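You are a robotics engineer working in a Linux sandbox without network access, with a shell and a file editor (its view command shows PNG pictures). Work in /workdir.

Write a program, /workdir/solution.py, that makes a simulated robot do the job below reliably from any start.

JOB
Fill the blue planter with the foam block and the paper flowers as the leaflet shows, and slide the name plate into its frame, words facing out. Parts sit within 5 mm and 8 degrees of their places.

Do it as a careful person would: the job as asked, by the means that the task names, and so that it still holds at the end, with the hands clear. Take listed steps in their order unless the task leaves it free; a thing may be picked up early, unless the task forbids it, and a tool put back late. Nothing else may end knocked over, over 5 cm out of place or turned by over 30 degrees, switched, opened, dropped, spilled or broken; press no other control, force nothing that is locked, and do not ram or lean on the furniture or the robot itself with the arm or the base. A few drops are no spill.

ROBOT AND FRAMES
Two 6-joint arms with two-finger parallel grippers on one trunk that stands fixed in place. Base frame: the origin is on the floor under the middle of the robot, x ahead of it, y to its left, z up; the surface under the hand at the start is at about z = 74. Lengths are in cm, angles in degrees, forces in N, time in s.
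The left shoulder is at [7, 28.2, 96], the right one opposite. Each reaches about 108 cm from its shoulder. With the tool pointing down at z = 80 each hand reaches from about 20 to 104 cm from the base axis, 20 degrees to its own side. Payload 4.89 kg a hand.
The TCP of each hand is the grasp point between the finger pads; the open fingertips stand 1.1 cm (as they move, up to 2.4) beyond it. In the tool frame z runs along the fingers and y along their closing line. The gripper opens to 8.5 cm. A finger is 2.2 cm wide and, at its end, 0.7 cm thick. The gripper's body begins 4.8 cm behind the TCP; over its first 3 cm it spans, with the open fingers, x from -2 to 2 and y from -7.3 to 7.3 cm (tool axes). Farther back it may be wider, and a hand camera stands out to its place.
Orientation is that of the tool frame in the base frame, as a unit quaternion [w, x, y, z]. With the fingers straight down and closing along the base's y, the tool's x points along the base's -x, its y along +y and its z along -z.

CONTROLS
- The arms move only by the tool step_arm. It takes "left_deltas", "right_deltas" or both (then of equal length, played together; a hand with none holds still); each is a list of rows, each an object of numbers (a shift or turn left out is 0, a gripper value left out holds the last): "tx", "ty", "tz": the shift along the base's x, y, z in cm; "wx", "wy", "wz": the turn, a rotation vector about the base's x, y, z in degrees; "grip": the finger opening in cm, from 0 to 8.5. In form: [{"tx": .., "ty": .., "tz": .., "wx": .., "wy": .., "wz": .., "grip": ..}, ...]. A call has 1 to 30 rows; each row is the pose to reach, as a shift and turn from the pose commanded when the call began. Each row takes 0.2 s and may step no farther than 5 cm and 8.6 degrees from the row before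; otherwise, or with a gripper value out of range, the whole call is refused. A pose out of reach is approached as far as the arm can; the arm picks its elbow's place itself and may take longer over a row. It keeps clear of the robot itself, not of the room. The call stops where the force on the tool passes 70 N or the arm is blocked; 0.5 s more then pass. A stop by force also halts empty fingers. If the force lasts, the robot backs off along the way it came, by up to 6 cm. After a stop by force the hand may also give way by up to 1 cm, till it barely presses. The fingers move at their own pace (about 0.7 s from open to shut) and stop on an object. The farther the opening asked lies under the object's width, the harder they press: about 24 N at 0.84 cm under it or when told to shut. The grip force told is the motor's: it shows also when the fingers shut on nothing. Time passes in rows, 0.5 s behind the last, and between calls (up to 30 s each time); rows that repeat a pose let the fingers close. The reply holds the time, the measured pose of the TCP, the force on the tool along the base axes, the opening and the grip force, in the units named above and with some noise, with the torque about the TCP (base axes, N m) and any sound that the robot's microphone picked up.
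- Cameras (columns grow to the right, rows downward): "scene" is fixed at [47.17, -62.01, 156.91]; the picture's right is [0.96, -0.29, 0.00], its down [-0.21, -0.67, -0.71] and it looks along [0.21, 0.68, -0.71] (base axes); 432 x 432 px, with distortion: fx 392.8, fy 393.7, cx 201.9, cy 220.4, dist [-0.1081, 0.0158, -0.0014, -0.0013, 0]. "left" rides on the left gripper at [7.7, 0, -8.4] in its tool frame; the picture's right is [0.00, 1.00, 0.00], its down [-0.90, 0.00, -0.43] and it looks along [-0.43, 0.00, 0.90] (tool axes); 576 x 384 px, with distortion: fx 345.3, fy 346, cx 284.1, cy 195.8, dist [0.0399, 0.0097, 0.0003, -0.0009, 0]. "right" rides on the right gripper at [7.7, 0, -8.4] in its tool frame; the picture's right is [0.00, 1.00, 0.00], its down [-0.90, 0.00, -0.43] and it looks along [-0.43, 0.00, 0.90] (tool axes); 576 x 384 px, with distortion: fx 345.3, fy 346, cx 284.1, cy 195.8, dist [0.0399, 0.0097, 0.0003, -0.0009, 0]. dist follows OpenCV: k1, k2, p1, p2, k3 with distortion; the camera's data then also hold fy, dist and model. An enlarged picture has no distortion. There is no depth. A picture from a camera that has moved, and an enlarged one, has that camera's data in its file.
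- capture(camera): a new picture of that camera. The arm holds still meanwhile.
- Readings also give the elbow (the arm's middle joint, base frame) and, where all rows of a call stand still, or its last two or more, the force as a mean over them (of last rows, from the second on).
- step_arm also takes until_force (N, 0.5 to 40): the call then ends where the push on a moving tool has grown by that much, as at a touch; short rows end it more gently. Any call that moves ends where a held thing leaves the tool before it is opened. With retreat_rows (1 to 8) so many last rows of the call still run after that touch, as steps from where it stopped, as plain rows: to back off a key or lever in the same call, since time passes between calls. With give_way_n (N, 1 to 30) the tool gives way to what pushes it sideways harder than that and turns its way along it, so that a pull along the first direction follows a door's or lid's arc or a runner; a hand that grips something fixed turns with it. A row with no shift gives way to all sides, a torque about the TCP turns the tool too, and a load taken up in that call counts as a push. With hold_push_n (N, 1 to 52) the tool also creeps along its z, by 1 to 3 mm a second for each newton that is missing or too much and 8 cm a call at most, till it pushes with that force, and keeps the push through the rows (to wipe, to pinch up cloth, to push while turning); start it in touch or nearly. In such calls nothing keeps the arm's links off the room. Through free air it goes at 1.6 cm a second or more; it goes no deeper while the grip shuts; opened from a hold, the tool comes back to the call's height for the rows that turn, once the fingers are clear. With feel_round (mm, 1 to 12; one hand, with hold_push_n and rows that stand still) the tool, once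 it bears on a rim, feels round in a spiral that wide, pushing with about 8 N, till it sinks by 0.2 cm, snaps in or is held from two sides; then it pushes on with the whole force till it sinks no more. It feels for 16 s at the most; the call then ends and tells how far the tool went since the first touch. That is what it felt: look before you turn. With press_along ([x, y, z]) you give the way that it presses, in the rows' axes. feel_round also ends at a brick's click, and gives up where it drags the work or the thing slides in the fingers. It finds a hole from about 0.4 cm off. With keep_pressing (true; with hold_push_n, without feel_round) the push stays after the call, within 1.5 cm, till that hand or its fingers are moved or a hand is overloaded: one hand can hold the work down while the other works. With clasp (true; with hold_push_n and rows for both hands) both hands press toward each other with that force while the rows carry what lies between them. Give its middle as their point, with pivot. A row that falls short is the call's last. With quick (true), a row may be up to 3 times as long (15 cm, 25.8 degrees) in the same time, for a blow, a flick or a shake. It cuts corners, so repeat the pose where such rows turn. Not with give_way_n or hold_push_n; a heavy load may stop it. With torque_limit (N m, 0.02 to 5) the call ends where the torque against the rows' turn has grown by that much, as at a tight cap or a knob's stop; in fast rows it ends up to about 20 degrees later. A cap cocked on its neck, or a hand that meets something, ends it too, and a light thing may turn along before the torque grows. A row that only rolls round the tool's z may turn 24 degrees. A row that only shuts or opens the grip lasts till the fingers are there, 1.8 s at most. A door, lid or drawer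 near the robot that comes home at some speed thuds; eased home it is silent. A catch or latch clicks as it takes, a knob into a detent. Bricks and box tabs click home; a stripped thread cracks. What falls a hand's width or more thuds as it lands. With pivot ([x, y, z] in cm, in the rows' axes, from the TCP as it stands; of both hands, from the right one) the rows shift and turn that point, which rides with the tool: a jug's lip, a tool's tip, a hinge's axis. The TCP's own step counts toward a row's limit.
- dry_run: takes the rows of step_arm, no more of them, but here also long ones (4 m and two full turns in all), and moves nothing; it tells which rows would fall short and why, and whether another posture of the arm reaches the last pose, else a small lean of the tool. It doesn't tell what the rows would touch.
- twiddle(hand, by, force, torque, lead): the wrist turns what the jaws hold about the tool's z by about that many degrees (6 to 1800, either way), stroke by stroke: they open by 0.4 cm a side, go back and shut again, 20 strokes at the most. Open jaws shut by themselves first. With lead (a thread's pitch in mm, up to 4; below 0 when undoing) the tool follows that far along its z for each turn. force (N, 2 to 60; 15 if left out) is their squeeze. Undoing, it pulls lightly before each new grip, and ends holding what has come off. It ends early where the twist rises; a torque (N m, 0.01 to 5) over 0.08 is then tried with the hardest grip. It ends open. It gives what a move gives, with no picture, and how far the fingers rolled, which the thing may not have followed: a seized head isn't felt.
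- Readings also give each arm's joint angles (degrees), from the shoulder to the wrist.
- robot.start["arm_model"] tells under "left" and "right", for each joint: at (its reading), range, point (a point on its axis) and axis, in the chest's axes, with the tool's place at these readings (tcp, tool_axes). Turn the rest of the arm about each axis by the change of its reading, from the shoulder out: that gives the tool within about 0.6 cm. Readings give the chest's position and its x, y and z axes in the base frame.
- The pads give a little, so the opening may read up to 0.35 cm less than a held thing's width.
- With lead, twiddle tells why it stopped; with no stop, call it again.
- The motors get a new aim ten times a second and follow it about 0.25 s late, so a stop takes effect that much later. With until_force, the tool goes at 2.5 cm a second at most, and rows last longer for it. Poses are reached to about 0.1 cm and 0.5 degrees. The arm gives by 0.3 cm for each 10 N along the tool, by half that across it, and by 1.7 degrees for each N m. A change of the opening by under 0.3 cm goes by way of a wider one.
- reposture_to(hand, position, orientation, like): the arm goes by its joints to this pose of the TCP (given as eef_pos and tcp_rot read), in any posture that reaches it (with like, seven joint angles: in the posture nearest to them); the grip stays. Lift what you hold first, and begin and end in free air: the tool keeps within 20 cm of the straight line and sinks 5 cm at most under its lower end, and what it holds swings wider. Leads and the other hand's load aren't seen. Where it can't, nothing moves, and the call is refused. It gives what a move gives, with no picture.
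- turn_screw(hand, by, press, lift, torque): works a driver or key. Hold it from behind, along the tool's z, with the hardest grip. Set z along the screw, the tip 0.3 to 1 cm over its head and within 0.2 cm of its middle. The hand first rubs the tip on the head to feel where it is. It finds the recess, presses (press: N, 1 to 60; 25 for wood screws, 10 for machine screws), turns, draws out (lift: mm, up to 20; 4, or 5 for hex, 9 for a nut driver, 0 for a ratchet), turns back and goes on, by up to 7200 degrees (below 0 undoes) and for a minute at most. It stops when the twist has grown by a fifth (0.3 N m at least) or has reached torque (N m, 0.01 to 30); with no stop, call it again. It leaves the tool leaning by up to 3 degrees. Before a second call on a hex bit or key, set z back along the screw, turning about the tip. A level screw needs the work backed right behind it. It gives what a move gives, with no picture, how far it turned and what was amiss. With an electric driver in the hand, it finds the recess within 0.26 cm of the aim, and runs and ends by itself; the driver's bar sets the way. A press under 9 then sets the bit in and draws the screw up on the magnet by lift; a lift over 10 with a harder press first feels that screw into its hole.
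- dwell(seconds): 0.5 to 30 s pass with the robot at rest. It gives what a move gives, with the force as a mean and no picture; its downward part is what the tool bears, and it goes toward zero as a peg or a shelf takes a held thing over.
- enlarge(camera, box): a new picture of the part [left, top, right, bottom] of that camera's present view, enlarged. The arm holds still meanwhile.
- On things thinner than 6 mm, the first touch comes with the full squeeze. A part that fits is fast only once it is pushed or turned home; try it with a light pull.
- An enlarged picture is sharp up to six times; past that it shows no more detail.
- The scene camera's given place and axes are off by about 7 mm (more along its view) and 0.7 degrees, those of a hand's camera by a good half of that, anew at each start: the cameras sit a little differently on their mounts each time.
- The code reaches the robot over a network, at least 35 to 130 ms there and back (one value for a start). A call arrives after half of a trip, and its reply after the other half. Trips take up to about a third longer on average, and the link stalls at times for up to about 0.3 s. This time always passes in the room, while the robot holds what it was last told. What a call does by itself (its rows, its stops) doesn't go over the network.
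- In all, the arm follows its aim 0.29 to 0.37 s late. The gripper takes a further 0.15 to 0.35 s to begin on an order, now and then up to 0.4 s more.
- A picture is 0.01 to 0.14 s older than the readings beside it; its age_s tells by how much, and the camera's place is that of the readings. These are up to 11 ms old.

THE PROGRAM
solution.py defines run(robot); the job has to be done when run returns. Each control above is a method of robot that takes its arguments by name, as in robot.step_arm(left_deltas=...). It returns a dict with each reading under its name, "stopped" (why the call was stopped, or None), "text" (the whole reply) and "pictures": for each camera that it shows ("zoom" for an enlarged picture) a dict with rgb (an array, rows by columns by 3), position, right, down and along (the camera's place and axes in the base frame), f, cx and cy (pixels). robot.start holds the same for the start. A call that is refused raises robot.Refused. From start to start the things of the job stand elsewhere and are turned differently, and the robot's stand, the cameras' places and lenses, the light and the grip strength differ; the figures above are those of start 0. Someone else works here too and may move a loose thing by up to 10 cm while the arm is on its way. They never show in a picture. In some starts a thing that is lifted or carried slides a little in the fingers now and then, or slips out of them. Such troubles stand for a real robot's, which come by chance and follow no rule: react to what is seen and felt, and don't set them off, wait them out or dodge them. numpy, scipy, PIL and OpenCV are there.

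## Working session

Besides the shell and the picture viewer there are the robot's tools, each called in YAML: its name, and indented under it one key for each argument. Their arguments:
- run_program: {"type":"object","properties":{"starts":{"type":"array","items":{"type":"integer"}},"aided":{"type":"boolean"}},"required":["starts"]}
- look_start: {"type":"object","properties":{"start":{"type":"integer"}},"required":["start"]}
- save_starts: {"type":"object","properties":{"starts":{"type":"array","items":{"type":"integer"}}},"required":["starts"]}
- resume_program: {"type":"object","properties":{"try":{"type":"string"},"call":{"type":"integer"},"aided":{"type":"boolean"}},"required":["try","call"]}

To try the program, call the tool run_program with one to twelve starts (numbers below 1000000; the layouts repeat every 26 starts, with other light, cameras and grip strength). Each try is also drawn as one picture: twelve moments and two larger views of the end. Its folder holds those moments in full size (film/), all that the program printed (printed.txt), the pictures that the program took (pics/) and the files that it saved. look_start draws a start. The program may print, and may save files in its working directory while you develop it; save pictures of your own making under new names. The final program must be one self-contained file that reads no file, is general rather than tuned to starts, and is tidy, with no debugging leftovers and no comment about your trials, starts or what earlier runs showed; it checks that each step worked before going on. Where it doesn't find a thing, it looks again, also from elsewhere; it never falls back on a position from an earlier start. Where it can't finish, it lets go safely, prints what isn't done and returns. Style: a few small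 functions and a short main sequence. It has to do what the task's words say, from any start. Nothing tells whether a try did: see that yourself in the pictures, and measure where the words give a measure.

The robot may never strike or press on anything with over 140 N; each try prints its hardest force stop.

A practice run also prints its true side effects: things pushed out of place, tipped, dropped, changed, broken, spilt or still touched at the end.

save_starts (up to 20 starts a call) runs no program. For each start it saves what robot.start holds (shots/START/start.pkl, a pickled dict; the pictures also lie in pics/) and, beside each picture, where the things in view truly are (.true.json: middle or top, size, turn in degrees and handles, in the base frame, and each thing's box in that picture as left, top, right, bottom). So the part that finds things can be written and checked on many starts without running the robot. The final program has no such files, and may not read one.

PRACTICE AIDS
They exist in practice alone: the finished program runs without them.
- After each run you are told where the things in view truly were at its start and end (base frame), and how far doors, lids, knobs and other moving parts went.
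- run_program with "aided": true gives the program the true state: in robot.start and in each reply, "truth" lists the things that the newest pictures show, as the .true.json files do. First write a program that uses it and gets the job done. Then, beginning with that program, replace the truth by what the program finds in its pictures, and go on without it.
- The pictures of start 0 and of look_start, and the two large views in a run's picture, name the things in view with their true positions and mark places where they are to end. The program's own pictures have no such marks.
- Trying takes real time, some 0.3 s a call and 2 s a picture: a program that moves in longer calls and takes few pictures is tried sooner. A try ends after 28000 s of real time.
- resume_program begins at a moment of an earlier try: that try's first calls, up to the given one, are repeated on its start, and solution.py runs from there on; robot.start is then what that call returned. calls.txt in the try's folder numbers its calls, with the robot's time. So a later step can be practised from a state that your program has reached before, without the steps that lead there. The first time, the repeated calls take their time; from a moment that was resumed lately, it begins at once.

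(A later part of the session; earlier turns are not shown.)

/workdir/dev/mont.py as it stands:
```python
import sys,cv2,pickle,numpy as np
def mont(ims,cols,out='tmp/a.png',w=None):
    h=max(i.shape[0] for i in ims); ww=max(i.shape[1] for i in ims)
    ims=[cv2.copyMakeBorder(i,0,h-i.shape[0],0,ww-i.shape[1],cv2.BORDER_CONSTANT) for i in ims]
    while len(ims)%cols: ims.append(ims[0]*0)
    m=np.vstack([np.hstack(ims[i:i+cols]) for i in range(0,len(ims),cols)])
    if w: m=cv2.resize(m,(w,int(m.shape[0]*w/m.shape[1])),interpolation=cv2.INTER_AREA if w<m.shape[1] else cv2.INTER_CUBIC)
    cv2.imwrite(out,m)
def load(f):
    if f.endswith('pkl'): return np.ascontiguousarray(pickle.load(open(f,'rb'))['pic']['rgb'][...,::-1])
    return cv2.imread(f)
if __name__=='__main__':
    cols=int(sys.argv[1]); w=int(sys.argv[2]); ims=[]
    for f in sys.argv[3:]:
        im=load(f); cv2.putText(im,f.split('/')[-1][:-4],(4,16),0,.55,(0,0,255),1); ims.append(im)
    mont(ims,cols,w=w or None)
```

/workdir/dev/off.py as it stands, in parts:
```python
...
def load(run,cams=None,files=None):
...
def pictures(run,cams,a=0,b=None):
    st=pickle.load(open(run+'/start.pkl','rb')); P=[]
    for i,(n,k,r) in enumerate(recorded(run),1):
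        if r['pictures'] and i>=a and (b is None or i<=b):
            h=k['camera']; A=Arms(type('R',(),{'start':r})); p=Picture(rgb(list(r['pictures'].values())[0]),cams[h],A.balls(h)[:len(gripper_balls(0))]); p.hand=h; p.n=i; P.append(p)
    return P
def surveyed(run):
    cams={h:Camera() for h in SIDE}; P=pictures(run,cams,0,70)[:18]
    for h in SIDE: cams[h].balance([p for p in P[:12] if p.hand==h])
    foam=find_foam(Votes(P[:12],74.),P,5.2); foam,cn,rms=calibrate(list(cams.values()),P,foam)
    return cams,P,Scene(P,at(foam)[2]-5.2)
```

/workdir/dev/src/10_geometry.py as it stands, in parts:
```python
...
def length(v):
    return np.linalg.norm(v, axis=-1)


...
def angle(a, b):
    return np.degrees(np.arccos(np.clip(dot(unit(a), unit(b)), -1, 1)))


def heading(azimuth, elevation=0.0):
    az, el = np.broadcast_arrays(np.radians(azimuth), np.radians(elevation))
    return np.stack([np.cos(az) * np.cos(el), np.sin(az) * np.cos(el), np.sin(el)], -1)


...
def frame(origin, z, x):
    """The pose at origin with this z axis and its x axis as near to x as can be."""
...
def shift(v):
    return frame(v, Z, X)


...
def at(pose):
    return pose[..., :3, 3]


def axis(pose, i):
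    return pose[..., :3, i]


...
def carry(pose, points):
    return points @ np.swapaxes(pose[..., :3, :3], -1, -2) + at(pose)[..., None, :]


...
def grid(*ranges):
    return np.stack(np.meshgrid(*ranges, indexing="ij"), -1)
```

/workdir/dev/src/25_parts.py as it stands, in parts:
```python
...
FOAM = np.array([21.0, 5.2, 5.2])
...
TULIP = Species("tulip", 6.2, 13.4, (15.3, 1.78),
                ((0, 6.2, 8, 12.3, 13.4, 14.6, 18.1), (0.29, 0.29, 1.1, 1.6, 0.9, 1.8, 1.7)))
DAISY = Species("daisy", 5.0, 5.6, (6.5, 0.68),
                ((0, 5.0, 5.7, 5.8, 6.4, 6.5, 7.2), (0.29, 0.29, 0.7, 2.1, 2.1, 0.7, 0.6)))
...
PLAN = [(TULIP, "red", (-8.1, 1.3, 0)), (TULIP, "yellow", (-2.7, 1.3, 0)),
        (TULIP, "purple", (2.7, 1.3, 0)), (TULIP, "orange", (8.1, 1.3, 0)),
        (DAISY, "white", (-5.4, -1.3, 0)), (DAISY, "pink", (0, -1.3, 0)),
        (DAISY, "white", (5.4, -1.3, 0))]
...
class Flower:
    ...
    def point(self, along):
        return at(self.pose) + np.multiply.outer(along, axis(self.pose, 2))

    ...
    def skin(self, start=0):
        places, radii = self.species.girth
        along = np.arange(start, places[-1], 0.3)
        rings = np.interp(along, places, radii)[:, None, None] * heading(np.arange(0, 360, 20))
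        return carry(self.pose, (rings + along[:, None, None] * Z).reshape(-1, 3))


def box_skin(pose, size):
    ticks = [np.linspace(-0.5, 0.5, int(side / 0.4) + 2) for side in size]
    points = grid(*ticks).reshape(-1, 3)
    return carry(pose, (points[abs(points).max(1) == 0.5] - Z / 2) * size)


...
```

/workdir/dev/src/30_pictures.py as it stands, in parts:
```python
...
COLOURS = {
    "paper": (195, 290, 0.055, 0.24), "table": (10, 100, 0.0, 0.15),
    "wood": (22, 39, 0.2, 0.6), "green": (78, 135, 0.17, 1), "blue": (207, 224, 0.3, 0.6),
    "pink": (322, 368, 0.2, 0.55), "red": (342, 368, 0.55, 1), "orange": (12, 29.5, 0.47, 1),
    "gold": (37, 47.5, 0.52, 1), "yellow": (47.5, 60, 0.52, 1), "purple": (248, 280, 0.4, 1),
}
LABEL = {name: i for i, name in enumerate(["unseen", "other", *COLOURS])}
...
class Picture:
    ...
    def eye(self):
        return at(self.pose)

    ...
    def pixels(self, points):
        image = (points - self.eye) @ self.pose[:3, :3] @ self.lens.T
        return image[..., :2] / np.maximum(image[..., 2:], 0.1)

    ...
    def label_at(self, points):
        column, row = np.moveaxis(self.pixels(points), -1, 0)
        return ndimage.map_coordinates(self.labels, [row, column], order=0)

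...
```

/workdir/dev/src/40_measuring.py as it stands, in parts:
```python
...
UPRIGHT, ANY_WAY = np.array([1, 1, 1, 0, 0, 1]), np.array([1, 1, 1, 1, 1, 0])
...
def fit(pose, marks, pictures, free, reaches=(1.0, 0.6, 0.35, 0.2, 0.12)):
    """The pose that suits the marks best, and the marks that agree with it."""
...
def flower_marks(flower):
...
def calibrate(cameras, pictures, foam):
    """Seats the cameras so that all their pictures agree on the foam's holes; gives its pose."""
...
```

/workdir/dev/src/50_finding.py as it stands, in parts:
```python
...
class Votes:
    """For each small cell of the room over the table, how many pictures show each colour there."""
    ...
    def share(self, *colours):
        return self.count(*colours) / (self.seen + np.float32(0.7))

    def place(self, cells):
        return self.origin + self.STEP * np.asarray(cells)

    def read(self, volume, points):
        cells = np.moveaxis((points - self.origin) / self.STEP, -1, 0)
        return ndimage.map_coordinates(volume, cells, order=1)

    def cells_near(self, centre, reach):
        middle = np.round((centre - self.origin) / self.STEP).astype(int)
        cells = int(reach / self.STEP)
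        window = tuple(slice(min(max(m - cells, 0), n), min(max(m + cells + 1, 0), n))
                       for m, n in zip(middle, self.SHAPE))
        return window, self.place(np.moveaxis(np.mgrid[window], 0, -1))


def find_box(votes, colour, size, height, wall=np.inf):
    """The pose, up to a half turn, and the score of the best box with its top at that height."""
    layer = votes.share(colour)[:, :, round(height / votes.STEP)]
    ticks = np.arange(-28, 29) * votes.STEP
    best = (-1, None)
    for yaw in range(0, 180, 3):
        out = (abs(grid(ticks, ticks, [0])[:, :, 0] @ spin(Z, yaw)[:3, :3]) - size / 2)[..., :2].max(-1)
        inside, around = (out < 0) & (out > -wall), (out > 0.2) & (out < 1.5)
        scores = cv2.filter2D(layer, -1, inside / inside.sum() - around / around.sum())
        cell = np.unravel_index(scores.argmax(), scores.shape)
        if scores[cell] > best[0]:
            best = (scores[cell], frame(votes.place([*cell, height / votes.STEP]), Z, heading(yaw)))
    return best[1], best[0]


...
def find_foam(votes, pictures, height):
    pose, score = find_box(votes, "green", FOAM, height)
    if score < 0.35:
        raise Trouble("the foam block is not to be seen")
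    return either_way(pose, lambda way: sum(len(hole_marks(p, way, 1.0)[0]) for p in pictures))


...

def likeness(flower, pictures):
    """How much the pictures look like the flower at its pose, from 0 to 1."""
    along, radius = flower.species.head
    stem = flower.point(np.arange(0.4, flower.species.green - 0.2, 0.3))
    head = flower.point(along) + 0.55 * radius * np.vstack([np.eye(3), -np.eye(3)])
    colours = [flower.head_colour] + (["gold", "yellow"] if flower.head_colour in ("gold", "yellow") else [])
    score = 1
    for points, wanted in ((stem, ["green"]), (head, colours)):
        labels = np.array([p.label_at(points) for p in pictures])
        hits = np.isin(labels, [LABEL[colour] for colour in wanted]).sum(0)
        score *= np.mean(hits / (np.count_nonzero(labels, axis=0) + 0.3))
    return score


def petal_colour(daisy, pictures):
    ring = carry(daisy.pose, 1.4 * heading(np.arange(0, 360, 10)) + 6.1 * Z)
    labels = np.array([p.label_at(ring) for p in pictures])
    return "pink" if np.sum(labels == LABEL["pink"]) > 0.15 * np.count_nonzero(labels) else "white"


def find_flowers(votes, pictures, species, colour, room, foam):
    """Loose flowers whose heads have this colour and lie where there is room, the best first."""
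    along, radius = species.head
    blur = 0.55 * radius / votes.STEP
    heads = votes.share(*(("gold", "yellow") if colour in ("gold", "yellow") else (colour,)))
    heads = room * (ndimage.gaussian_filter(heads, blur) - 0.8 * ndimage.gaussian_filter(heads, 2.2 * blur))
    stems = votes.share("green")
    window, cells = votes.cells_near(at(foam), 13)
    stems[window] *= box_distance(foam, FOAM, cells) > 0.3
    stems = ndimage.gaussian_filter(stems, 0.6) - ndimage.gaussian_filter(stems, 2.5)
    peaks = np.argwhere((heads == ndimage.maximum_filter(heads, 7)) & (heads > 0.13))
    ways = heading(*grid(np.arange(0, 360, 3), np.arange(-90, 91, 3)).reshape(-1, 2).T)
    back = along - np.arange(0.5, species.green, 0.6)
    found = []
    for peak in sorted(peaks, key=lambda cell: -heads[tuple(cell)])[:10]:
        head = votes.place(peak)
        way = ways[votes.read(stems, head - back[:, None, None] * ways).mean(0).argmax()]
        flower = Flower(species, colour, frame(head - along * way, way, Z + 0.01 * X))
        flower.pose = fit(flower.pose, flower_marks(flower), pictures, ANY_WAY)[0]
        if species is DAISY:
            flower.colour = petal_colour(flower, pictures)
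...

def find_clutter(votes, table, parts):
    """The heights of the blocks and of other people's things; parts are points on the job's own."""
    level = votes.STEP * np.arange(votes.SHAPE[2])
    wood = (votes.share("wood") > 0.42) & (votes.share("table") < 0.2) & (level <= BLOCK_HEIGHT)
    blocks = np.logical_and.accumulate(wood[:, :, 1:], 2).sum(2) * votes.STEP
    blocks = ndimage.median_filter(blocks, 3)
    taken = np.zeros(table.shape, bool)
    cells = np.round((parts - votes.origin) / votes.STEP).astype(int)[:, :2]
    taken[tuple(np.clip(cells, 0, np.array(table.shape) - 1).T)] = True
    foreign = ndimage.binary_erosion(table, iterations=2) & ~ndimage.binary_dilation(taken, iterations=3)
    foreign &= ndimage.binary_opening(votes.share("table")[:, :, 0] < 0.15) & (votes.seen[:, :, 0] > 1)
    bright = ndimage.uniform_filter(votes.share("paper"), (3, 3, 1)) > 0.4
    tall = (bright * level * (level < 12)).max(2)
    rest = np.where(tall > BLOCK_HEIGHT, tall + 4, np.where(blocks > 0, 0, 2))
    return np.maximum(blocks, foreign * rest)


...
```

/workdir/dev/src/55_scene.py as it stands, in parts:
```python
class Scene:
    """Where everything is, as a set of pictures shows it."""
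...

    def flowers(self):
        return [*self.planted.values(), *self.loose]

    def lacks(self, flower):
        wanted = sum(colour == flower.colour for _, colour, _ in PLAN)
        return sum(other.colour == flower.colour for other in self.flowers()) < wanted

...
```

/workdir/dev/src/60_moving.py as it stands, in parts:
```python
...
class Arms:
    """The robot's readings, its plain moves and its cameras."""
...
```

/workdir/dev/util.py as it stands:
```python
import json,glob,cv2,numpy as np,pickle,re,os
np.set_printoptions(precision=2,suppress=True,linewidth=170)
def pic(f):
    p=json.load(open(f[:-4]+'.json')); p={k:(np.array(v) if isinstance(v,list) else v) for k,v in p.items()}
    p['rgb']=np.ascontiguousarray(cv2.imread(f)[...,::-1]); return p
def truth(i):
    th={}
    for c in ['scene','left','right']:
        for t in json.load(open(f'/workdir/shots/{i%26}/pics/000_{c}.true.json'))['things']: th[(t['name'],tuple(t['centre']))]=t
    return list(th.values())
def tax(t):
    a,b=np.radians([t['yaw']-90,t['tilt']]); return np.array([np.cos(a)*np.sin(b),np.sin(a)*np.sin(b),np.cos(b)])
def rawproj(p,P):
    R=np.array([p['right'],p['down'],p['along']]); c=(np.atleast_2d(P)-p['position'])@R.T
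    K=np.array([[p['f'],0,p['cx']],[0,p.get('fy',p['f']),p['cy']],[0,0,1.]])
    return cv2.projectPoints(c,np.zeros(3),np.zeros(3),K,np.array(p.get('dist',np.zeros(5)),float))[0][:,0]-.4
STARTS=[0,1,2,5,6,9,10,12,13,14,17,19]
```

View /workdir/start0/pics/000_scene.png

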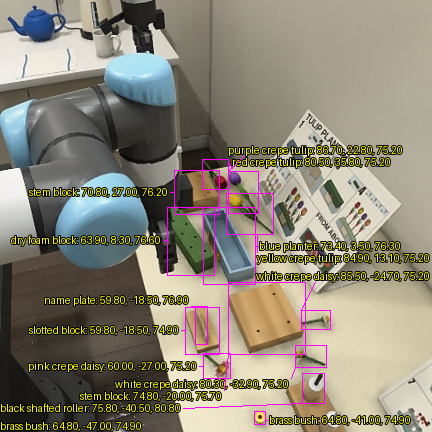

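```bash
cd /workdir && cat > tmp/d1.py <<'E'
exec(open('dev/off.py').read())
import sys
def cands(votes,pictures,species,colour,room,foam,thr=0.05,N=20):
    along, radius = species.head
    blur = 0.55 * radius / votes.STEP
    heads = votes.share(*(("gold", "yellow") if colour in ("gold", "yellow") else (colour,)))
    heads = room * (ndimage.gaussian_filter(heads, blur) - 0.8 * ndimage.gaussian_filter(heads, 2.2 * blur))
    peaks = np.argwhere((heads == ndimage.maximum_filter(heads, 7)) & (heads > thr))
    return [(votes.place(p),heads[tuple(p)]) for p in sorted(peaks, key=lambda cell: -heads[tuple(cell)])[:N]]
for st in (25,22):
    cams,P,S=surveyed(f'runs/011_start{st}')
    v=Votes(P,S.table); level=v.STEP*np.arange(v.SHAPE[2]); room=(level>0.7)&(level<11)
    C=cands(v,P,DAISY,'gold',room,S.foam)
    print(st,[ (str(f),f.point(3.65)) for f in S.loose if f.species is DAISY])
    crops=[]
    for t in truth(st):
        if 'daisy' in t['name']:
            a=tax(t); c=np.array(t['centre']); head=c+a*(6.5-3.65)
            k=min(range(len(C)),key=lambda i:length(C[i][0]-head))
            f=Flower(DAISY,'white',frame(c-3.65*a,a,Z))
            print(t['name'],head,'peak',k,C[k],'likeness at truth',likeness(f,P),[list(LABEL)[p.label_at(head[None])[0]] for p in P])
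            vis=[p for p in P if p.label_at(c[None])[0]>0][:8]
            row=[]
            for p in vis:
                u=p.pixels(c); cr=cv2.getRectSubPix(p.rgb,(70,70),tuple(map(float,u)))[...,::-1]; row.append(cv2.resize(cr,(140,140)))
            row+= [np.zeros((140,140,3),'u1')]*(8-len(row)); crops.append(np.hstack(row))
    cv2.imwrite(f'tmp/c{st}.png',np.vstack(crops))
cv2.imwrite('tmp/a.png',np.vstack([cv2.imread('tmp/c25.png'),cv2.imread('tmp/c22.png')]))
E
python3 tmp/d1.py
```

```text
Traceback (most recent call last):
  File "/workdir/tmp/d1.py", line 11, in <module>
    cams,P,S=surveyed(f'runs/011_start{st}')
             ~~~~~~~~^^^^^^^^^^^^^^^^^^^^^^^
  File "<string>", line 53, in surveyed
  File "<string>", line 50, in pictures
  File "/workdir/dev/src/60_moving.py", line 26, in __init__
    self.aim = {hand: self.pose(hand) for hand in SIDE}
                      ~~~~~~~~~^^^^^^
  File "/workdir/dev/src/60_moving.py", line 30, in pose
    pose = shift(self.reading[f"{hand}_eef_pos"])
                 ~~~~~~~~~~~~^^^^^^^^^^^^^^^^^^^
KeyError: 'left_eef_pos'
```

View /workdir/tmp/a.png

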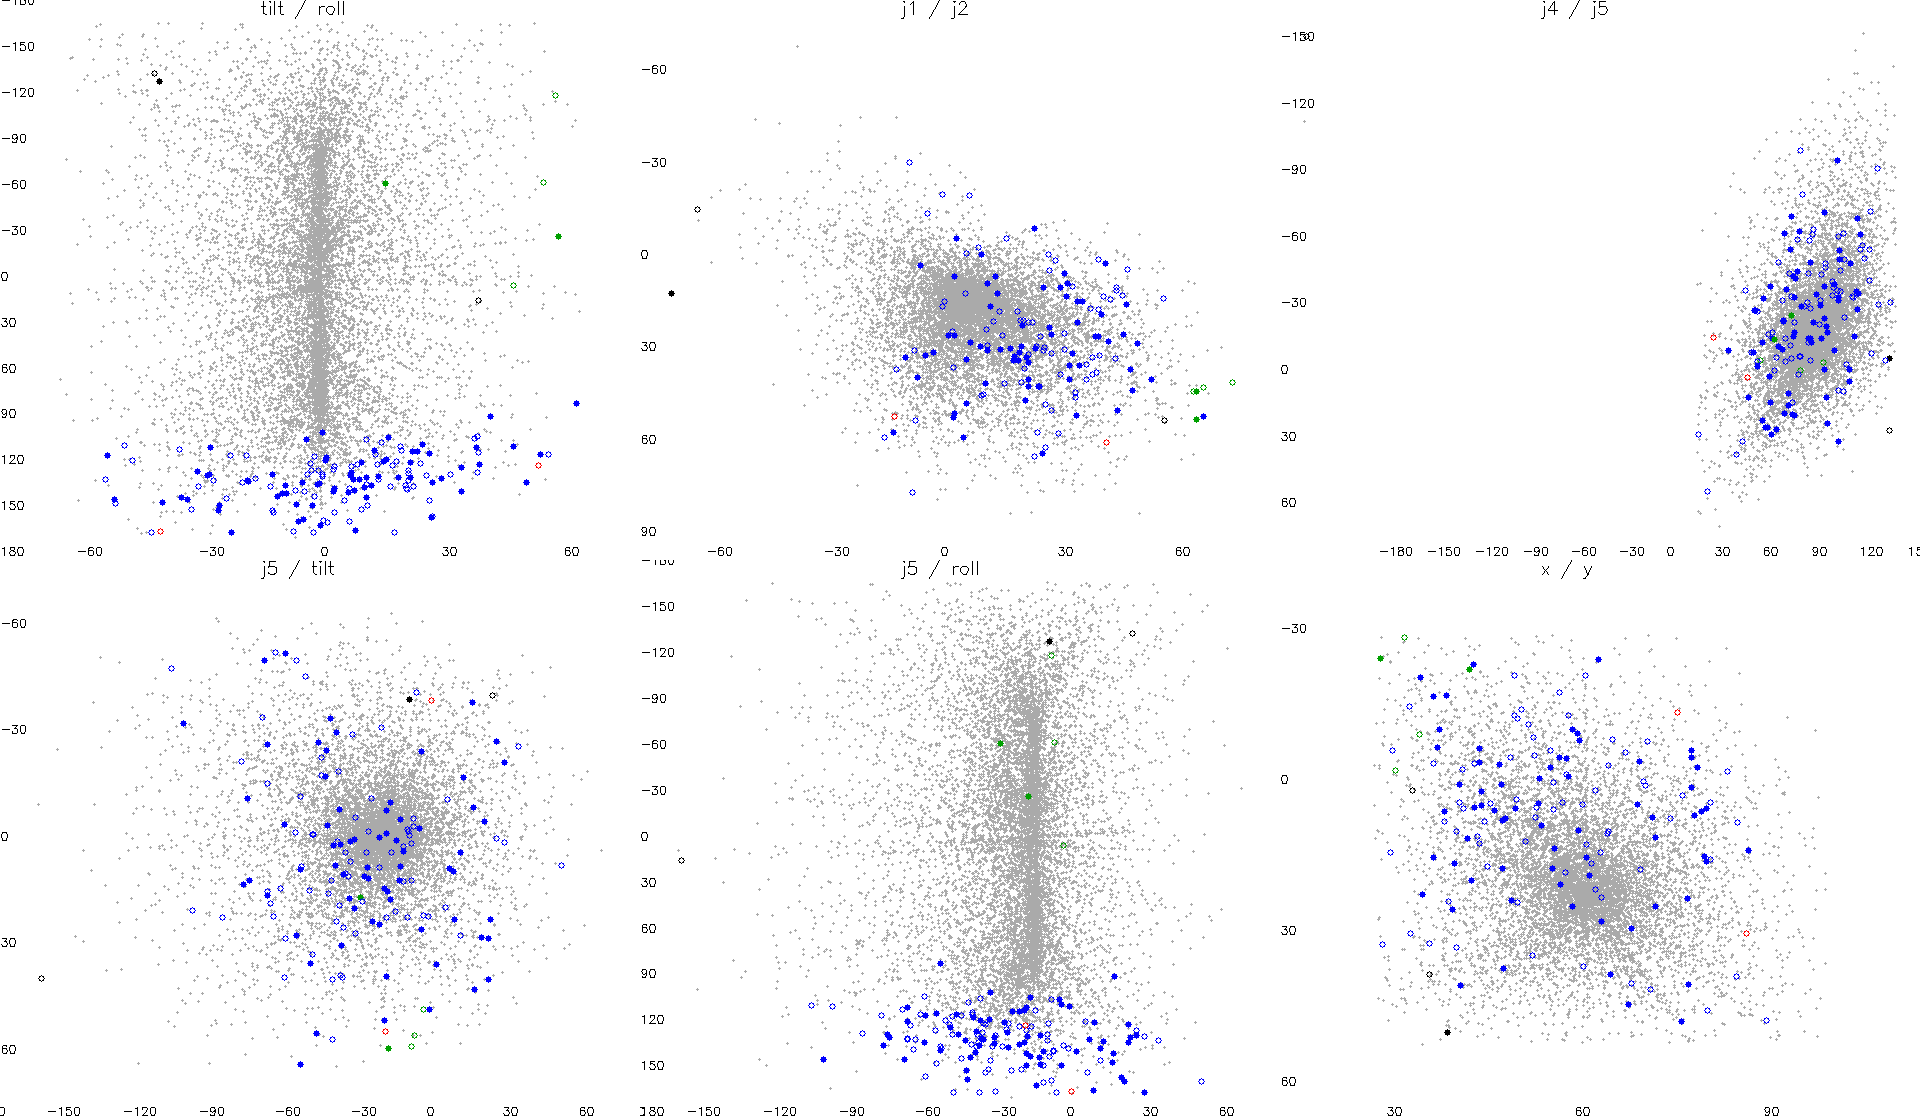

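```bash
cd /workdir && python3 - <<'E'
s=open('dev/off.py').read()
s=s.replace("""        if r['pictures'] and i>=a and (b is None or i<=b):
            h=k['camera']; A=Arms(type('R',(),{'start':r}))""","""        if 'left_eef_pos' in r: st=r
        if r['pictures'] and i>=a and (b is None or i<=b):
            h=k['camera']; A=Arms(type('R',(),{'start':st}))""")
open('dev/off.py','w').write(s)
E
python3 tmp/d1.py
```

```text
25 [('white daisy', array([ 70.34, -32.05,  75.1 ]))]
white crepe daisy [ 70.44 -29.48  76.03] peak 1 (array([ 70.5, -29.5,  76. ]), np.float32(0.44574606)) likeness at truth 0.4884171697420439 ['unseen', 'gold', 'gold', 'unseen', 'unseen', 'unseen', 'gold', 'gold', 'unseen', 'gold', 'unseen', 'table', 'unseen', 'unseen', 'gold', 'unseen', 'unseen', 'gold']
pink crepe daisy [90.64 -7.78 76.03] peak 12 (array([90.5, -8. , 76.5]), np.float32(0.19327249)) likeness at truth 0.29506749253974995 ['unseen', 'pink', 'unseen', 'unseen', 'pink', 'pink', 'unseen', 'pink', 'unseen', 'gold', 'gold', 'gold', 'wood', 'unseen', 'pink', 'gold', 'unseen', 'unseen']
white crepe daisy [101.99 -25.37  76.03] peak 14 (array([114.5, -27. ,  84.5]), np.float32(0.15149784)) likeness at truth 0.019395843128807953 ['unseen', 'unseen', 'table', 'unseen', 'paper', 'unseen', 'unseen', 'other', 'unseen', 'table', 'table', 'table', 'unseen', 'unseen', 'table', 'unseen', 'unseen', 'table']
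22 [('pink daisy', array([ 64.39, -20.69,  75.15])), ('white daisy', array([ 99.03, -19.08,  75.08])), ('white daisy', array([ 80.05, -26.92,  75.14]))]
white crepe daisy [ 82.52 -26.86  76.03] peak 11 (array([ 83. , -26.5,  76. ]), np.float32(0.18709674)) likeness at truth 0.25137651119327714 ['unseen', 'unseen', 'other', 'unseen', 'unseen', 'unseen', 'table', 'table', 'unseen', 'gold', 'gold', 'gold', 'unseen', 'unseen', 'table', 'unseen', 'unseen', 'table']
pink crepe daisy [ 61.89 -19.74  76.03] peak 5 (array([ 62. , -19.5,  76. ]), np.float32(0.4018774)) likeness at truth 0.6689258551985253 ['unseen', 'gold', 'gold', 'unseen', 'unseen', 'gold', 'gold', 'gold', 'unseen', 'gold', 'unseen', 'pink', 'unseen', 'unseen', 'unseen', 'unseen', 'unseen', 'unseen']
white crepe daisy [ 98.7  -16.48  76.03] peak 0 (array([ 99. , -16.5,  76. ]), np.float32(0.48280358)) likeness at truth 0.6057393792620969 ['unseen', 'gold', 'gold', 'unseen', 'gold', 'gold', 'unseen', 'gold', 'unseen', 'gold', 'other', 'unseen', 'unseen', 'unseen', 'gold', 'unseen', 'unseen', 'gold']
```

View /workdir/tmp/a.png

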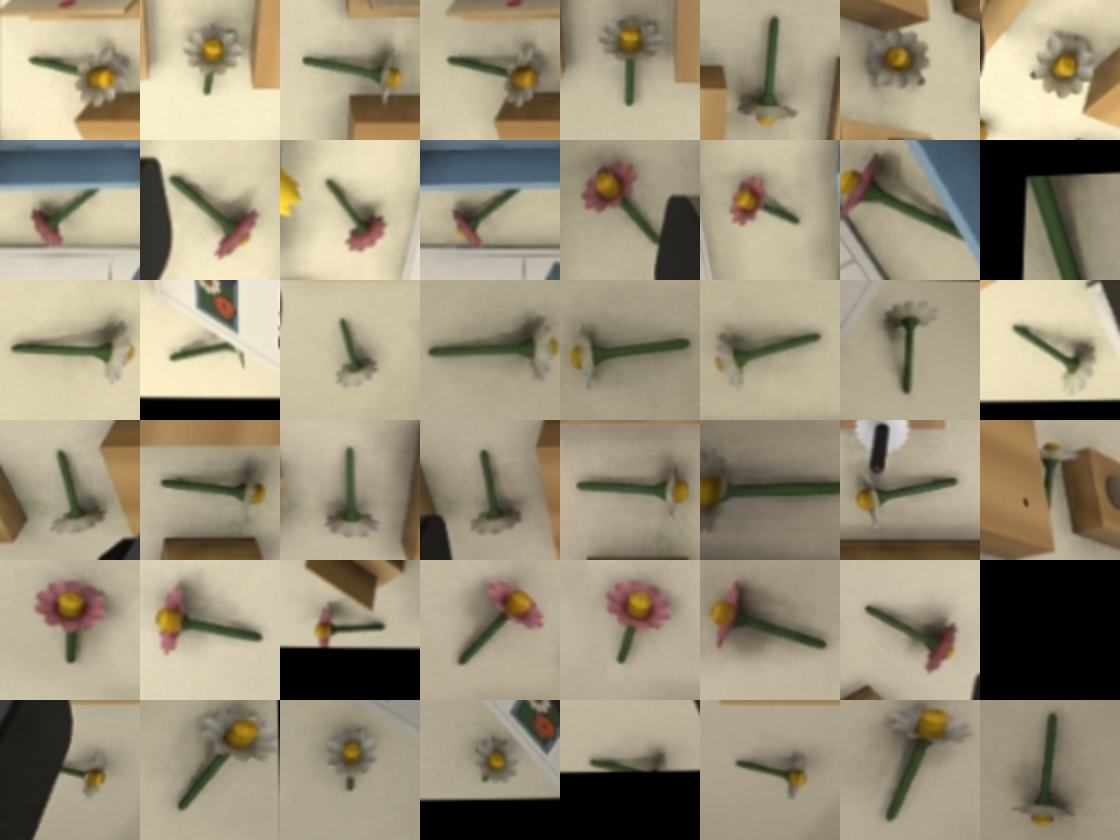

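```bash
cd /workdir && python3 - <<'E'
s=open('dev/src/50_finding.py').read()
a=s.index('def likeness('); b=s.index('def find_clutter(')
new='''def likeness(flower, pictures):
    """How much the pictures look like the flower at its pose, from 0 to 1."""
    def share(points, colours, views):
        labels = np.array([p.label_at(points) for p in pictures]) * views[:, None]
        return np.isin(labels, [LABEL[c] for c in colours]).sum(), np.count_nonzero(labels)

    along, radius = flower.species.head
    slant = np.array([angle(p.eye - flower.point(along), axis(flower.pose, 2)) for p in pictures])
    head = flower.point(along) + 0.55 * radius * np.vstack([np.eye(3), -np.eye(3)])
    stem = flower.point(np.arange(0.4, flower.species.green - 0.2, 0.3))
    tints = ["gold", "yellow"] if flower.head_colour in ("gold", "yellow") else [flower.colour]
    if flower.species is TULIP:
        counts = [share(stem, ["green"], slant > 25), share(head, tints, slant < 150)]
    else:
        calyx = carry(flower.pose, 0.55 * heading(np.arange(0, 360, 60)) + 5.5 * Z)
        front, back = share(head, tints, slant < 75), share(calyx, ["green"], slant > 95)
        counts = [share(stem, ["green"], slant > 55), np.add(front, back),
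                  share(flower.point(np.r_[-1.0, -0.7, 7.5, 8.0]), set(COLOURS) - {"green"}, abs(slant - 90) < 40)]
    return np.prod([hits / (total + 2) for hits, total in counts])


def petal_colour(daisy, pictures):
    ring = carry(daisy.pose, 1.4 * heading(np.arange(0, 360, 10)) + 6.1 * Z)
    labels = np.array([p.label_at(ring) for p in pictures])
    return "pink" if np.sum(labels == LABEL["pink"]) > 0.15 * np.count_nonzero(labels) else "white"


def thin_green(votes, parts):
    """How much each cell looks like a stem, leaving out those at the points of known parts."""
    green = votes.share("green") * ~ndimage.binary_dilation(votes.cells_of(parts), iterations=2)
    return ndimage.gaussian_filter(green, 0.6) - ndimage.gaussian_filter(green, 2.5)


def stem_way(votes, stems, origin, along):
    """The direction in which the cells at these distances from the origin look most like a stem."""
    ways = heading(*grid(np.arange(0, 360, 3), np.arange(-90, 91, 3)).reshape(-1, 2).T)
    return ways[votes.read(stems, origin + along[:, None, None] * ways).mean(0).argmax()]


def tulip_guesses(votes, stems, room, colour):
    along, radius = TULIP.head
    blur = 0.55 * radius / votes.STEP
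    heads = votes.share(*(("gold", "yellow") if colour == "yellow" else (colour,)))
    heads = ndimage.gaussian_filter(heads, blur) - 0.8 * ndimage.gaussian_filter(heads, 2.2 * blur)
    for head in votes.peaks(heads * room, 0.13, 4):
        way = stem_way(votes, stems, head, np.arange(0.5, TULIP.green, 0.6) - along)
        yield Flower(TULIP, colour, frame(head - along * way, way, Z + 0.01 * X))


def daisy_guesses(votes, stems, room):
    ticks = np.arange(-7, 7, 0.2)
    for seed in votes.peaks(stems * room, 0.15, 10):
        way = stem_way(votes, stems, seed, np.arange(-2.5, 2.6, 0.5))
        profile = votes.read(stems, seed + np.outer(ticks, way))
        middle = seed + way * ticks[ndimage.uniform_filter1d(profile, 29, mode="constant").argmax()]
        for up in (way, -way):
            yield Flower(DAISY, "white", frame(middle - up * DAISY.green / 2, up, Z + 0.01 * X))


def confirmed(guesses, pictures):
    """The guessed flowers that the pictures bear out, each fitted to them, the best first."""
    found = []
    for flower in guesses:
        flower.pose = fit(flower.pose, flower_marks(flower), pictures, ANY_WAY)[0]
        if flower.species is DAISY:
            flower.colour = petal_colour(flower, pictures)
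        found.append((likeness(flower, pictures), flower))
    if DEBUG: print([(f.colour, round(float(s), 2)) for s, f in sorted(found, key=lambda pair: -pair[0])])
    return [flower for score, flower in sorted(found, key=lambda pair: -pair[0]) if score > 0.3]


'''
s=s[:a]+new+s[b:]
a=s.index('    def cells_near('); b=s.index('def find_box(')
s=s[:a]+'''    def cells_of(self, points):
        cells = np.round((points - self.origin) / self.STEP).astype(int)
        volume = np.zeros(self.SHAPE, bool)
        volume[tuple(np.clip(cells, 0, np.array(self.SHAPE) - 1).T)] = True
        return volume

    def peaks(self, volume, least, most):
        """The places of the highest peaks of the volume."""
        cells = np.argwhere((volume == ndimage.maximum_filter(volume, 9)) & (volume > least))
        return self.place(cells[np.argsort(-volume[tuple(cells.T)])[:most]])


'''+s[b:]
s=s.replace('''    taken = np.zeros(table.shape, bool)
    cells = np.round((parts - votes.origin) / votes.STEP).astype(int)[:, :2]
    taken[tuple(np.clip(cells, 0, np.array(table.shape) - 1).T)] = True
    foreign = ndimage.binary_erosion(table, iterations=2) & ~ndimage.binary_dilation(taken, iterations=3)
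''','''    taken = ndimage.binary_dilation(votes.cells_of(parts).any(2), iterations=3)
    foreign = ndimage.binary_erosion(table, iterations=2) & ~taken
''')
open('dev/src/50_finding.py','w').write(s)
s=open('dev/src/55_scene.py').read()
a=s.index('        level = votes.STEP'); b=s.index('    def flowers(self)')
s=s[:a]+'''        room = (leaflets < 1)[..., None] & (np.arange(votes.SHAPE[2]) > 0)
        foam = np.vstack([box_skin(self.foam @ shift(-Z * depth), FOAM * [1, 1, 0]) for depth in np.arange(0, 5.3, 0.5)])
        stems = thin_green(votes, foam)
        for _, colour, _ in PLAN[:4]:
            self.admit(confirmed(tulip_guesses(votes, stems, room, colour), pictures))
        stems = thin_green(votes, np.vstack([foam, *(flower.skin() for flower in self.flowers())]))
        self.admit(confirmed(daisy_guesses(votes, stems, room), pictures))

    def admit(self, flowers):
        for flower in flowers:
            middle = flower.point(flower.species.green / 2)
            apart = all(length(middle - other.point(other.species.green / 2)) > 1.5
                        for other in self.flowers() if other.species is flower.species)
            if apart and self.lacks(flower):
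                self.loose.append(flower)

'''+s[b:]
open('dev/src/55_scene.py','w').write(s)
s=open('dev/off.py').read()
s+='''
DEBUG=True
def old_surveyed(st):
    P,cams=load(f'runs/008_start{st}')
    foam=find_foam(Votes(P,74.),P,5.2); foam,cn,rms=calibrate(list(cams.values()),P,foam)
    return cams,P,Scene(P,74.)
def judge(S,T):
    out=[]
    for t in T:
        if 'crepe' in t['name']:
            c=np.array(t['centre']); sp=TULIP if 'tulip' in t['name'] else DAISY
            fs=[f for f in S.flowers() if f.species is sp and f.colour==t['name'].split()[0]]
            if not fs: out.append(t['name']+' MISSING'); continue
            d=min(length(f.point(9 if sp is TULIP else 3.65)-c) for f in fs); out.append(f"{t['name'][0]}{sp.name[0]} {d:.2f}")
    return out
'''
open('dev/off.py','w').write(s)
E
cat > tmp/d2.py <<'E'
exec(open('dev/off.py').read())
import sys
for a in sys.argv[1:]:
    t0=time.time()
    st=int(a.strip('n')); cams,P,S=surveyed(f'runs/011_start{st}') if a[0]=='n' else old_surveyed(st)
    print('==',a,judge(S,truth(st)),round(time.time()-t0))
E
(python3 tmp/d2.py n25 n22 n21 n15 0 1 2 5 > tmp/o1.txt 2>&1 &  python3 tmp/d2.py 6 9 10 12 13 14 17 19 > tmp/o2.txt 2>&1; wait); cat tmp/o1.txt tmp/o2.txt | grep -E "==|white|Error|line" | cut -c1-260
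```

```text
[('pink', 0.56), ('white', 0.1), ('white', 0.1), ('white', 0.08), ('white', 0.08), ('white', 0.04), ('white', 0.02), ('white', 0.02), ('white', 0.0), ('white', 0.0), ('white', 0.0), ('white', 0.0), ('white', 0.0), ('white', 0.0), ('white', 0.0), ('white', 0.0)
== n25 ['rt 0.17', 'yt 0.19', 'pt 0.26', 'ot 0.06', 'white crepe daisy MISSING', 'pd 0.07', 'white crepe daisy MISSING'] 8
[('pink', 0.77), ('white', 0.53), ('white', 0.22), ('white', 0.12), ('white', 0.12), ('white', 0.1), ('white', 0.04), ('white', 0.03), ('white', 0.02), ('white', 0.0), ('white', 0.0), ('white', 0.0), ('white', 0.0), ('white', 0.0), ('white', 0.0), ('white', 0.
== n22 ['rt 0.26', 'yt 0.11', 'pt 0.18', 'ot 0.05', 'wd 0.26', 'pd 0.12', 'wd 20.28'] 8
[('pink', 0.78), ('white', 0.13), ('white', 0.11), ('white', 0.05), ('white', 0.05), ('white', 0.03), ('white', 0.0), ('white', 0.0), ('white', 0.0), ('white', 0.0), ('white', 0.0), ('white', 0.0), ('white', 0.0), ('white', 0.0), ('white', 0.0), ('white', 0.0)
== n21 ['rt 0.21', 'yt 0.11', 'pt 0.36', 'ot 0.32', 'white crepe daisy MISSING', 'pd 0.18', 'white crepe daisy MISSING'] 8
[('pink', 0.49), ('white', 0.16), ('white', 0.15), ('white', 0.12), ('white', 0.1), ('white', 0.06), ('white', 0.05), ('white', 0.02), ('white', 0.02), ('white', 0.01), ('white', 0.0), ('white', 0.0), ('white', 0.0), ('white', 0.0), ('white', 0.0), ('white', 0
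== n15 ['rt 0.24', 'yt 0.13', 'pt 0.25', 'ot 0.21', 'white crepe daisy MISSING', 'pd 0.08', 'white crepe daisy MISSING'] 8
[('white', 0.78), ('pink', 0.55), ('white', 0.19), ('white', 0.17), ('white', 0.13), ('white', 0.11), ('white', 0.08), ('white', 0.06), ('white', 0.06), ('white', 0.05), ('white', 0.05), ('white', 0.04), ('white', 0.0), ('white', 0.0), ('white', 0.0), ('white'
== 0 ['rt 0.25', 'yt 0.15', 'pt 0.17', 'ot 0.23', 'wd 0.13', 'pd 0.12', 'wd 9.66'] 8
[('white', 0.86), ('pink', 0.78), ('white', 0.25), ('white', 0.16), ('white', 0.11), ('white', 0.11), ('white', 0.1), ('white', 0.02), ('white', 0.0), ('white', 0.0), ('white', 0.0), ('white', 0.0), ('white', 0.0), ('white', 0.0), ('white', 0.0), ('white', 0.0
== 1 ['rt 0.98', 'yt 0.88', 'pt 0.89', 'ot 0.90', 'wd 0.94', 'pd 0.97', 'wd 37.67'] 8
[('white', 0.65), ('white', 0.58), ('white', 0.29), ('white', 0.13), ('white', 0.08), ('white', 0.07), ('white', 0.07), ('white', 0.06), ('white', 0.05), ('white', 0.05), ('white', 0.05), ('white', 0.01), ('white', 0.01), ('white', 0.0), ('white', 0.0), ('whit
== 2 ['rt 0.36', 'yt 0.22', 'pt 0.35', 'ot 0.16', 'wd 29.78', 'pink crepe daisy MISSING', 'wd 0.15'] 8
[('white', 0.78), ('white', 0.69), ('white', 0.46), ('white', 0.16), ('white', 0.16), ('white', 0.12), ('white', 0.1), ('white', 0.07), ('white', 0.06), ('white', 0.04), ('white', 0.03), ('white', 0.02), ('white', 0.02), ('white', 0.02), ('white', 0.01), ('whi
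== 5 ['rt 0.20', 'yt 0.15', 'pt 0.10', 'ot 0.24', 'wd 0.16', 'pink crepe daisy MISSING', 'wd 0.18'] 8
[('white', 0.78), ('white', 0.69), ('white', 0.18), ('white', 0.14), ('white', 0.12), ('white', 0.1), ('white', 0.09), ('white', 0.06), ('white', 0.06), ('white', 0.05), ('white', 0.03), ('white', 0.0), ('white', 0.0), ('white', 0.0), ('white', 0.0), ('white',
== 6 ['rt 1.86', 'yt 2.10', 'pt 2.01', 'ot 2.16', 'wd 1.91', 'pink crepe daisy MISSING', 'wd 1.93'] 7
[('white', 0.15), ('white', 0.12), ('white', 0.12), ('white', 0.09), ('white', 0.09), ('white', 0.07), ('white', 0.04), ('white', 0.04), ('white', 0.0), ('white', 0.0), ('white', 0.0), ('white', 0.0), ('white', 0.0), ('white', 0.0), ('white', 0.0), ('white', 0
== 9 ['rt 2.68', 'yt 2.62', 'pt 2.70', 'ot 2.71', 'white crepe daisy MISSING', 'pink crepe daisy MISSING', 'white crepe daisy MISSING'] 8
[('white', 0.11), ('white', 0.11), ('white', 0.11), ('white', 0.08), ('white', 0.07), ('white', 0.07), ('white', 0.04), ('white', 0.01), ('white', 0.0), ('white', 0.0), ('white', 0.0), ('white', 0.0), ('white', 0.0), ('white', 0.0), ('white', 0.0), ('white', 0
== 10 ['rt 2.83', 'yt 3.00', 'pt 2.96', 'ot 2.93', 'white crepe daisy MISSING', 'pink crepe daisy MISSING', 'white crepe daisy MISSING'] 8
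[('white', 0.28), ('white', 0.26), ('white', 0.14), ('white', 0.13), ('white', 0.11), ('white', 0.11), ('white', 0.09), ('white', 0.08), ('white', 0.08), ('white', 0.06), ('white', 0.06), ('white', 0.05), ('white', 0.0), ('white', 0.0), ('white', 0.0), ('white
== 12 ['rt 12.03', 'yt 2.10', 'pt 0.54', 'ot 2.20', 'white crepe daisy MISSING', 'pink crepe daisy MISSING', 'white crepe daisy MISSING'] 8
[('white', 0.69), ('white', 0.18), ('white', 0.11), ('white', 0.07), ('white', 0.05), ('white', 0.04), ('white', 0.04), ('white', 0.03), ('white', 0.01), ('white', 0.0), ('white', 0.0), ('white', 0.0), ('white', 0.0), ('white', 0.0), ('white', 0.0), ('white', 
== 13 ['rt 0.43', 'yt 0.65', 'pt 0.60', 'ot 0.59', 'wd 0.57', 'pink crepe daisy MISSING', 'wd 18.29'] 8
[('white', 0.77), ('pink', 0.57), ('white', 0.14), ('white', 0.12), ('white', 0.12), ('white', 0.08), ('white', 0.06), ('white', 0.03), ('white', 0.02), ('white', 0.02), ('white', 0.02), ('white', 0.0), ('white', 0.0), ('white', 0.0), ('white', 0.0), ('white',
== 14 ['rt 0.88', 'yt 0.68', 'pt 1.05', 'ot 0.86', 'wd 0.71', 'pd 0.73', 'wd 18.78'] 8
[('pink', 0.71), ('white', 0.7), ('white', 0.17), ('white', 0.16), ('white', 0.14), ('white', 0.13), ('white', 0.13), ('white', 0.12), ('white', 0.09), ('white', 0.08), ('white', 0.07), ('white', 0.07), ('white', 0.07), ('white', 0.05), ('white', 0.04), ('whit
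== 17 ['rt 1.27', 'yt 1.20', 'pt 1.35', 'ot 1.39', 'wd 47.72', 'pd 1.22', 'wd 1.27'] 8
[('white', 0.2), ('white', 0.19), ('white', 0.16), ('white', 0.16), ('white', 0.14), ('white', 0.12), ('white', 0.1), ('white', 0.09), ('white', 0.05), ('white', 0.0), ('white', 0.0), ('white', 0.0), ('white', 0.0), ('white', 0.0), ('white', 0.0), ('white', 0.
== 19 ['rt 2.92', 'yt 3.09', 'pt 2.83', 'ot 2.98', 'white crepe daisy MISSING', 'pink crepe daisy MISSING', 'white crepe daisy MISSING'] 8
```

```bash
cd /workdir && python3 - <<'E'
s=open('dev/src/50_finding.py').read()
s=s.replace('''    green = votes.share("green") * ~ndimage.binary_dilation(votes.cells_of(parts), iterations=2)
    return ndimage.gaussian_filter(green, 0.6) - ndimage.gaussian_filter(green, 2.5)
''','''    green = votes.share("green")
    thin = ndimage.gaussian_filter(green, 0.6) - ndimage.gaussian_filter(green, 1.8)
    return thin * ~ndimage.binary_dilation(votes.cells_of(parts), iterations=2)
''')
s=s.replace("votes.peaks(stems * room, 0.15, 10)","votes.peaks(stems * room, 0.1, 10)")
s=s.replace("[(f.colour, round(float(s), 2)) for s, f in sorted(found, key=lambda pair: -pair[0])]","[(f.colour, round(float(s), 2), f.point(3.65).round().astype(int).tolist()) for s, f in sorted(found, key=lambda pair: -pair[0])][:6]")
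open('dev/src/50_finding.py','w').write(s)
s=open('dev/off.py').read()
s=s.replace("    return cams,P,Scene(P,74.)","    print('foam z',at(foam)[2],rms); return cams,P,Scene(P,at(foam)[2]-5.2)")
open('dev/off.py','w').write(s)
E
(python3 tmp/d2.py n25 n22 n21 n15 0 1 2 5 > tmp/o1.txt 2>&1 &  python3 tmp/d2.py 6 9 10 12 13 14 17 19 > tmp/o2.txt 2>&1; wait); cat tmp/o1.txt tmp/o2.txt | grep -E "==|white|Error|line|foam" | cut -c1-260
```

```text
[('white', 0.57, [99, -26, 75]), ('pink', 0.56, [89, -6, 75]), ('white', 0.33, [90, 19, 75]), ('white', 0.09, [91, 18, 76]), ('white', 0.05, [98, -26, 75]), ('white', 0.04, [88, -5, 75])]
== n25 ['rt 0.17', 'yt 0.19', 'pt 0.26', 'ot 0.06', 'wd 29.83', 'pd 0.07', 'wd 0.13'] 8
[('pink', 0.77, [64, -21, 75]), ('white', 0.53, [80, -27, 75]), ('white', 0.12, [61, 30, 75]), ('white', 0.12, [66, -21, 75]), ('white', 0.12, [82, 16, 79]), ('white', 0.03, [78, -27, 75])]
== n22 ['rt 0.26', 'yt 0.11', 'pt 0.18', 'ot 0.05', 'wd 0.26', 'pd 0.12', 'wd 20.28'] 8
[('pink', 0.78, [65, -28, 75]), ('white', 0.67, [91, -21, 75]), ('white', 0.12, [78, 4, 76]), ('white', 0.11, [92, -20, 75]), ('white', 0.1, [78, 2, 76]), ('white', 0.05, [66, -30, 75])]
== n21 ['rt 0.21', 'yt 0.11', 'pt 0.36', 'ot 0.32', 'wd 12.31', 'pd 0.18', 'wd 0.17'] 9
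[('white', 0.59, [76, -26, 75]), ('pink', 0.49, [77, -40, 75]), ('white', 0.25, [45, 21, 77]), ('white', 0.13, [76, -24, 75]), ('white', 0.11, [49, 28, 99]), ('white', 0.1, [75, -26, 77])]
== n15 ['rt 0.24', 'yt 0.13', 'pt 0.25', 'ot 0.21', 'wd 30.87', 'pd 0.08', 'wd 0.07'] 9
foam z 79.3163622682134 0.007502403016215115
[('pink', 0.54, [60, -27, 75]), ('white', 0.25, [85, 24, 77]), ('white', 0.14, [54, 20, 76]), ('white', 0.07, [88, -7, 90]), ('white', 0.06, [53, 18, 75]), ('white', 0.06, [60, -26, 75])]
== 0 ['rt 0.25', 'yt 0.15', 'pt 0.17', 'ot 0.23', 'white crepe daisy MISSING', 'pd 0.12', 'white crepe daisy MISSING'] 9
foam z 80.16452054170125 0.007024205690136671
[('white', 0.85, [75, -1, 76]), ('pink', 0.78, [73, -15, 76]), ('white', 0.77, [75, -39, 76]), ('white', 0.26, [47, 14, 76]), ('white', 0.11, [76, 0, 76]), ('white', 0.09, [74, -16, 76])]
== 1 ['rt 0.98', 'yt 0.88', 'pt 0.89', 'ot 0.90', 'wd 0.94', 'pd 0.97', 'wd 0.92'] 8
foam z 79.16035083244422 0.006814839087948217
[('white', 0.65, [53, -43, 75]), ('pink', 0.63, [84, -38, 75]), ('white', 0.62, [53, -43, 75]), ('white', 0.45, [83, -49, 75]), ('white', 0.13, [85, -37, 75]), ('white', 0.1, [55, -43, 75])]
== 2 ['rt 0.36', 'yt 0.22', 'pt 0.36', 'ot 0.16', 'wd 0.22', 'pd 0.15', 'wd 0.15'] 7
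foam z 79.39453400160778 0.007272548382806638
[('pink', 0.79, [92, -44, 75]), ('white', 0.78, [88, -17, 75]), ('white', 0.69, [70, -43, 75]), ('white', 0.14, [87, -17, 75]), ('white', 0.13, [91, -46, 75]), ('white', 0.11, [87, -17, 75])]
== 5 ['rt 0.20', 'yt 0.15', 'pt 0.10', 'ot 0.24', 'wd 0.16', 'pd 0.25', 'wd 0.18'] 8
foam z 81.28314427022131 0.007515107458849397
[('white', 0.78, [86, -40, 77]), ('white', 0.69, [85, -21, 77]), ('pink', 0.68, [66, -44, 77]), ('white', 0.48, [85, -21, 77]), ('white', 0.12, [85, 13, 78]), ('white', 0.12, [67, -45, 77])]
== 6 ['rt 1.86', 'yt 2.10', 'pt 2.01', 'ot 2.16', 'wd 1.91', 'pd 2.01', 'wd 1.93'] 7
foam z 76.68673210387514 0.008244221220329029
[('white', 0.8, [48, -35, 73]), ('pink', 0.73, [60, -49, 73]), ('white', 0.71, [57, -10, 73]), ('white', 0.16, [49, -25, 79]), ('white', 0.09, [47, -37, 72]), ('white', 0.08, [60, -50, 72])]
== 9 ['rt 2.68', 'yt 2.62', 'pt 2.70', 'ot 2.72', 'wd 2.59', 'pd 2.65', 'wd 2.56'] 7
foam z 76.37375541244656 0.008550829099980875
[('white', 0.83, [59, -25, 72]), ('white', 0.74, [65, 5, 72]), ('pink', 0.53, [87, -26, 72]), ('white', 0.18, [59, 29, 72]), ('white', 0.11, [88, -1, 90]), ('white', 0.1, [65, 6, 72])]
== 10 ['rt 2.83', 'yt 3.00', 'pt 2.96', 'ot 2.93', 'wd 2.89', 'pd 2.74', 'wd 2.88'] 8
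foam z 77.08534169292703 0.010188908709103531
[('white', 0.78, [59, -39, 73]), ('white', 0.77, [59, -39, 73]), ('white', 0.62, [81, -37, 73]), ('white', 0.34, [60, 13, 73]), ('white', 0.13, [87, -5, 90]), ('white', 0.12, [60, -38, 73])]
== 12 ['rt 2.21', 'yt 2.10', 'pt 2.23', 'ot 2.20', 'wd 2.15', 'pink crepe daisy MISSING', 'wd 2.16'] 8
foam z 78.75488519914556 0.006723954939576182
[('pink', 0.78, [65, -43, 75]), ('white', 0.67, [83, -16, 75]), ('white', 0.32, [79, 4, 75]), ('white', 0.21, [83, -2, 75]), ('white', 0.21, [83, -1, 74]), ('white', 0.18, [83, -15, 74])]
== 13 ['rt 0.43', 'yt 0.65', 'pt 0.60', 'ot 0.59', 'wd 0.57', 'pd 0.48', 'wd 18.28'] 8
foam z 78.45286547194291 0.006950279114070887
[('white', 0.77, [65, -43, 74]), ('white', 0.7, [78, -29, 74]), ('pink', 0.57, [58, -16, 74]), ('white', 0.26, [75, 17, 75]), ('white', 0.22, [76, 17, 74]), ('white', 0.12, [67, -43, 74])]
== 14 ['rt 0.88', 'yt 0.68', 'pt 1.03', 'ot 0.86', 'wd 0.71', 'pd 0.73', 'wd 0.74'] 8
foam z 77.97095842671587 0.012624331805414704
[('white', 0.84, [85, 3, 74]), ('pink', 0.71, [85, -18, 74]), ('white', 0.66, [65, -40, 74]), ('white', 0.17, [53, 18, 73]), ('white', 0.17, [81, 14, 75]), ('white', 0.15, [64, -39, 74])]
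== 17 ['rt 1.26', 'yt 1.20', 'pt 1.35', 'ot 1.39', 'wd 1.23', 'pd 1.22', 'wd 1.27'] 8
foam z 82.12168904252046 0.008914640378125652
[('white', 0.76, [63, -47, 78]), ('white', 0.75, [84, -47, 78]), ('pink', 0.56, [74, -22, 78]), ('white', 0.2, [57, -15, 78]), ('white', 0.16, [99, -6, 82]), ('white', 0.15, [96, -6, 86])]
== 19 ['rt 2.92', 'yt 3.09', 'pt 2.83', 'ot 2.98', 'wd 2.82', 'pd 2.93', 'wd 2.90'] 8
```

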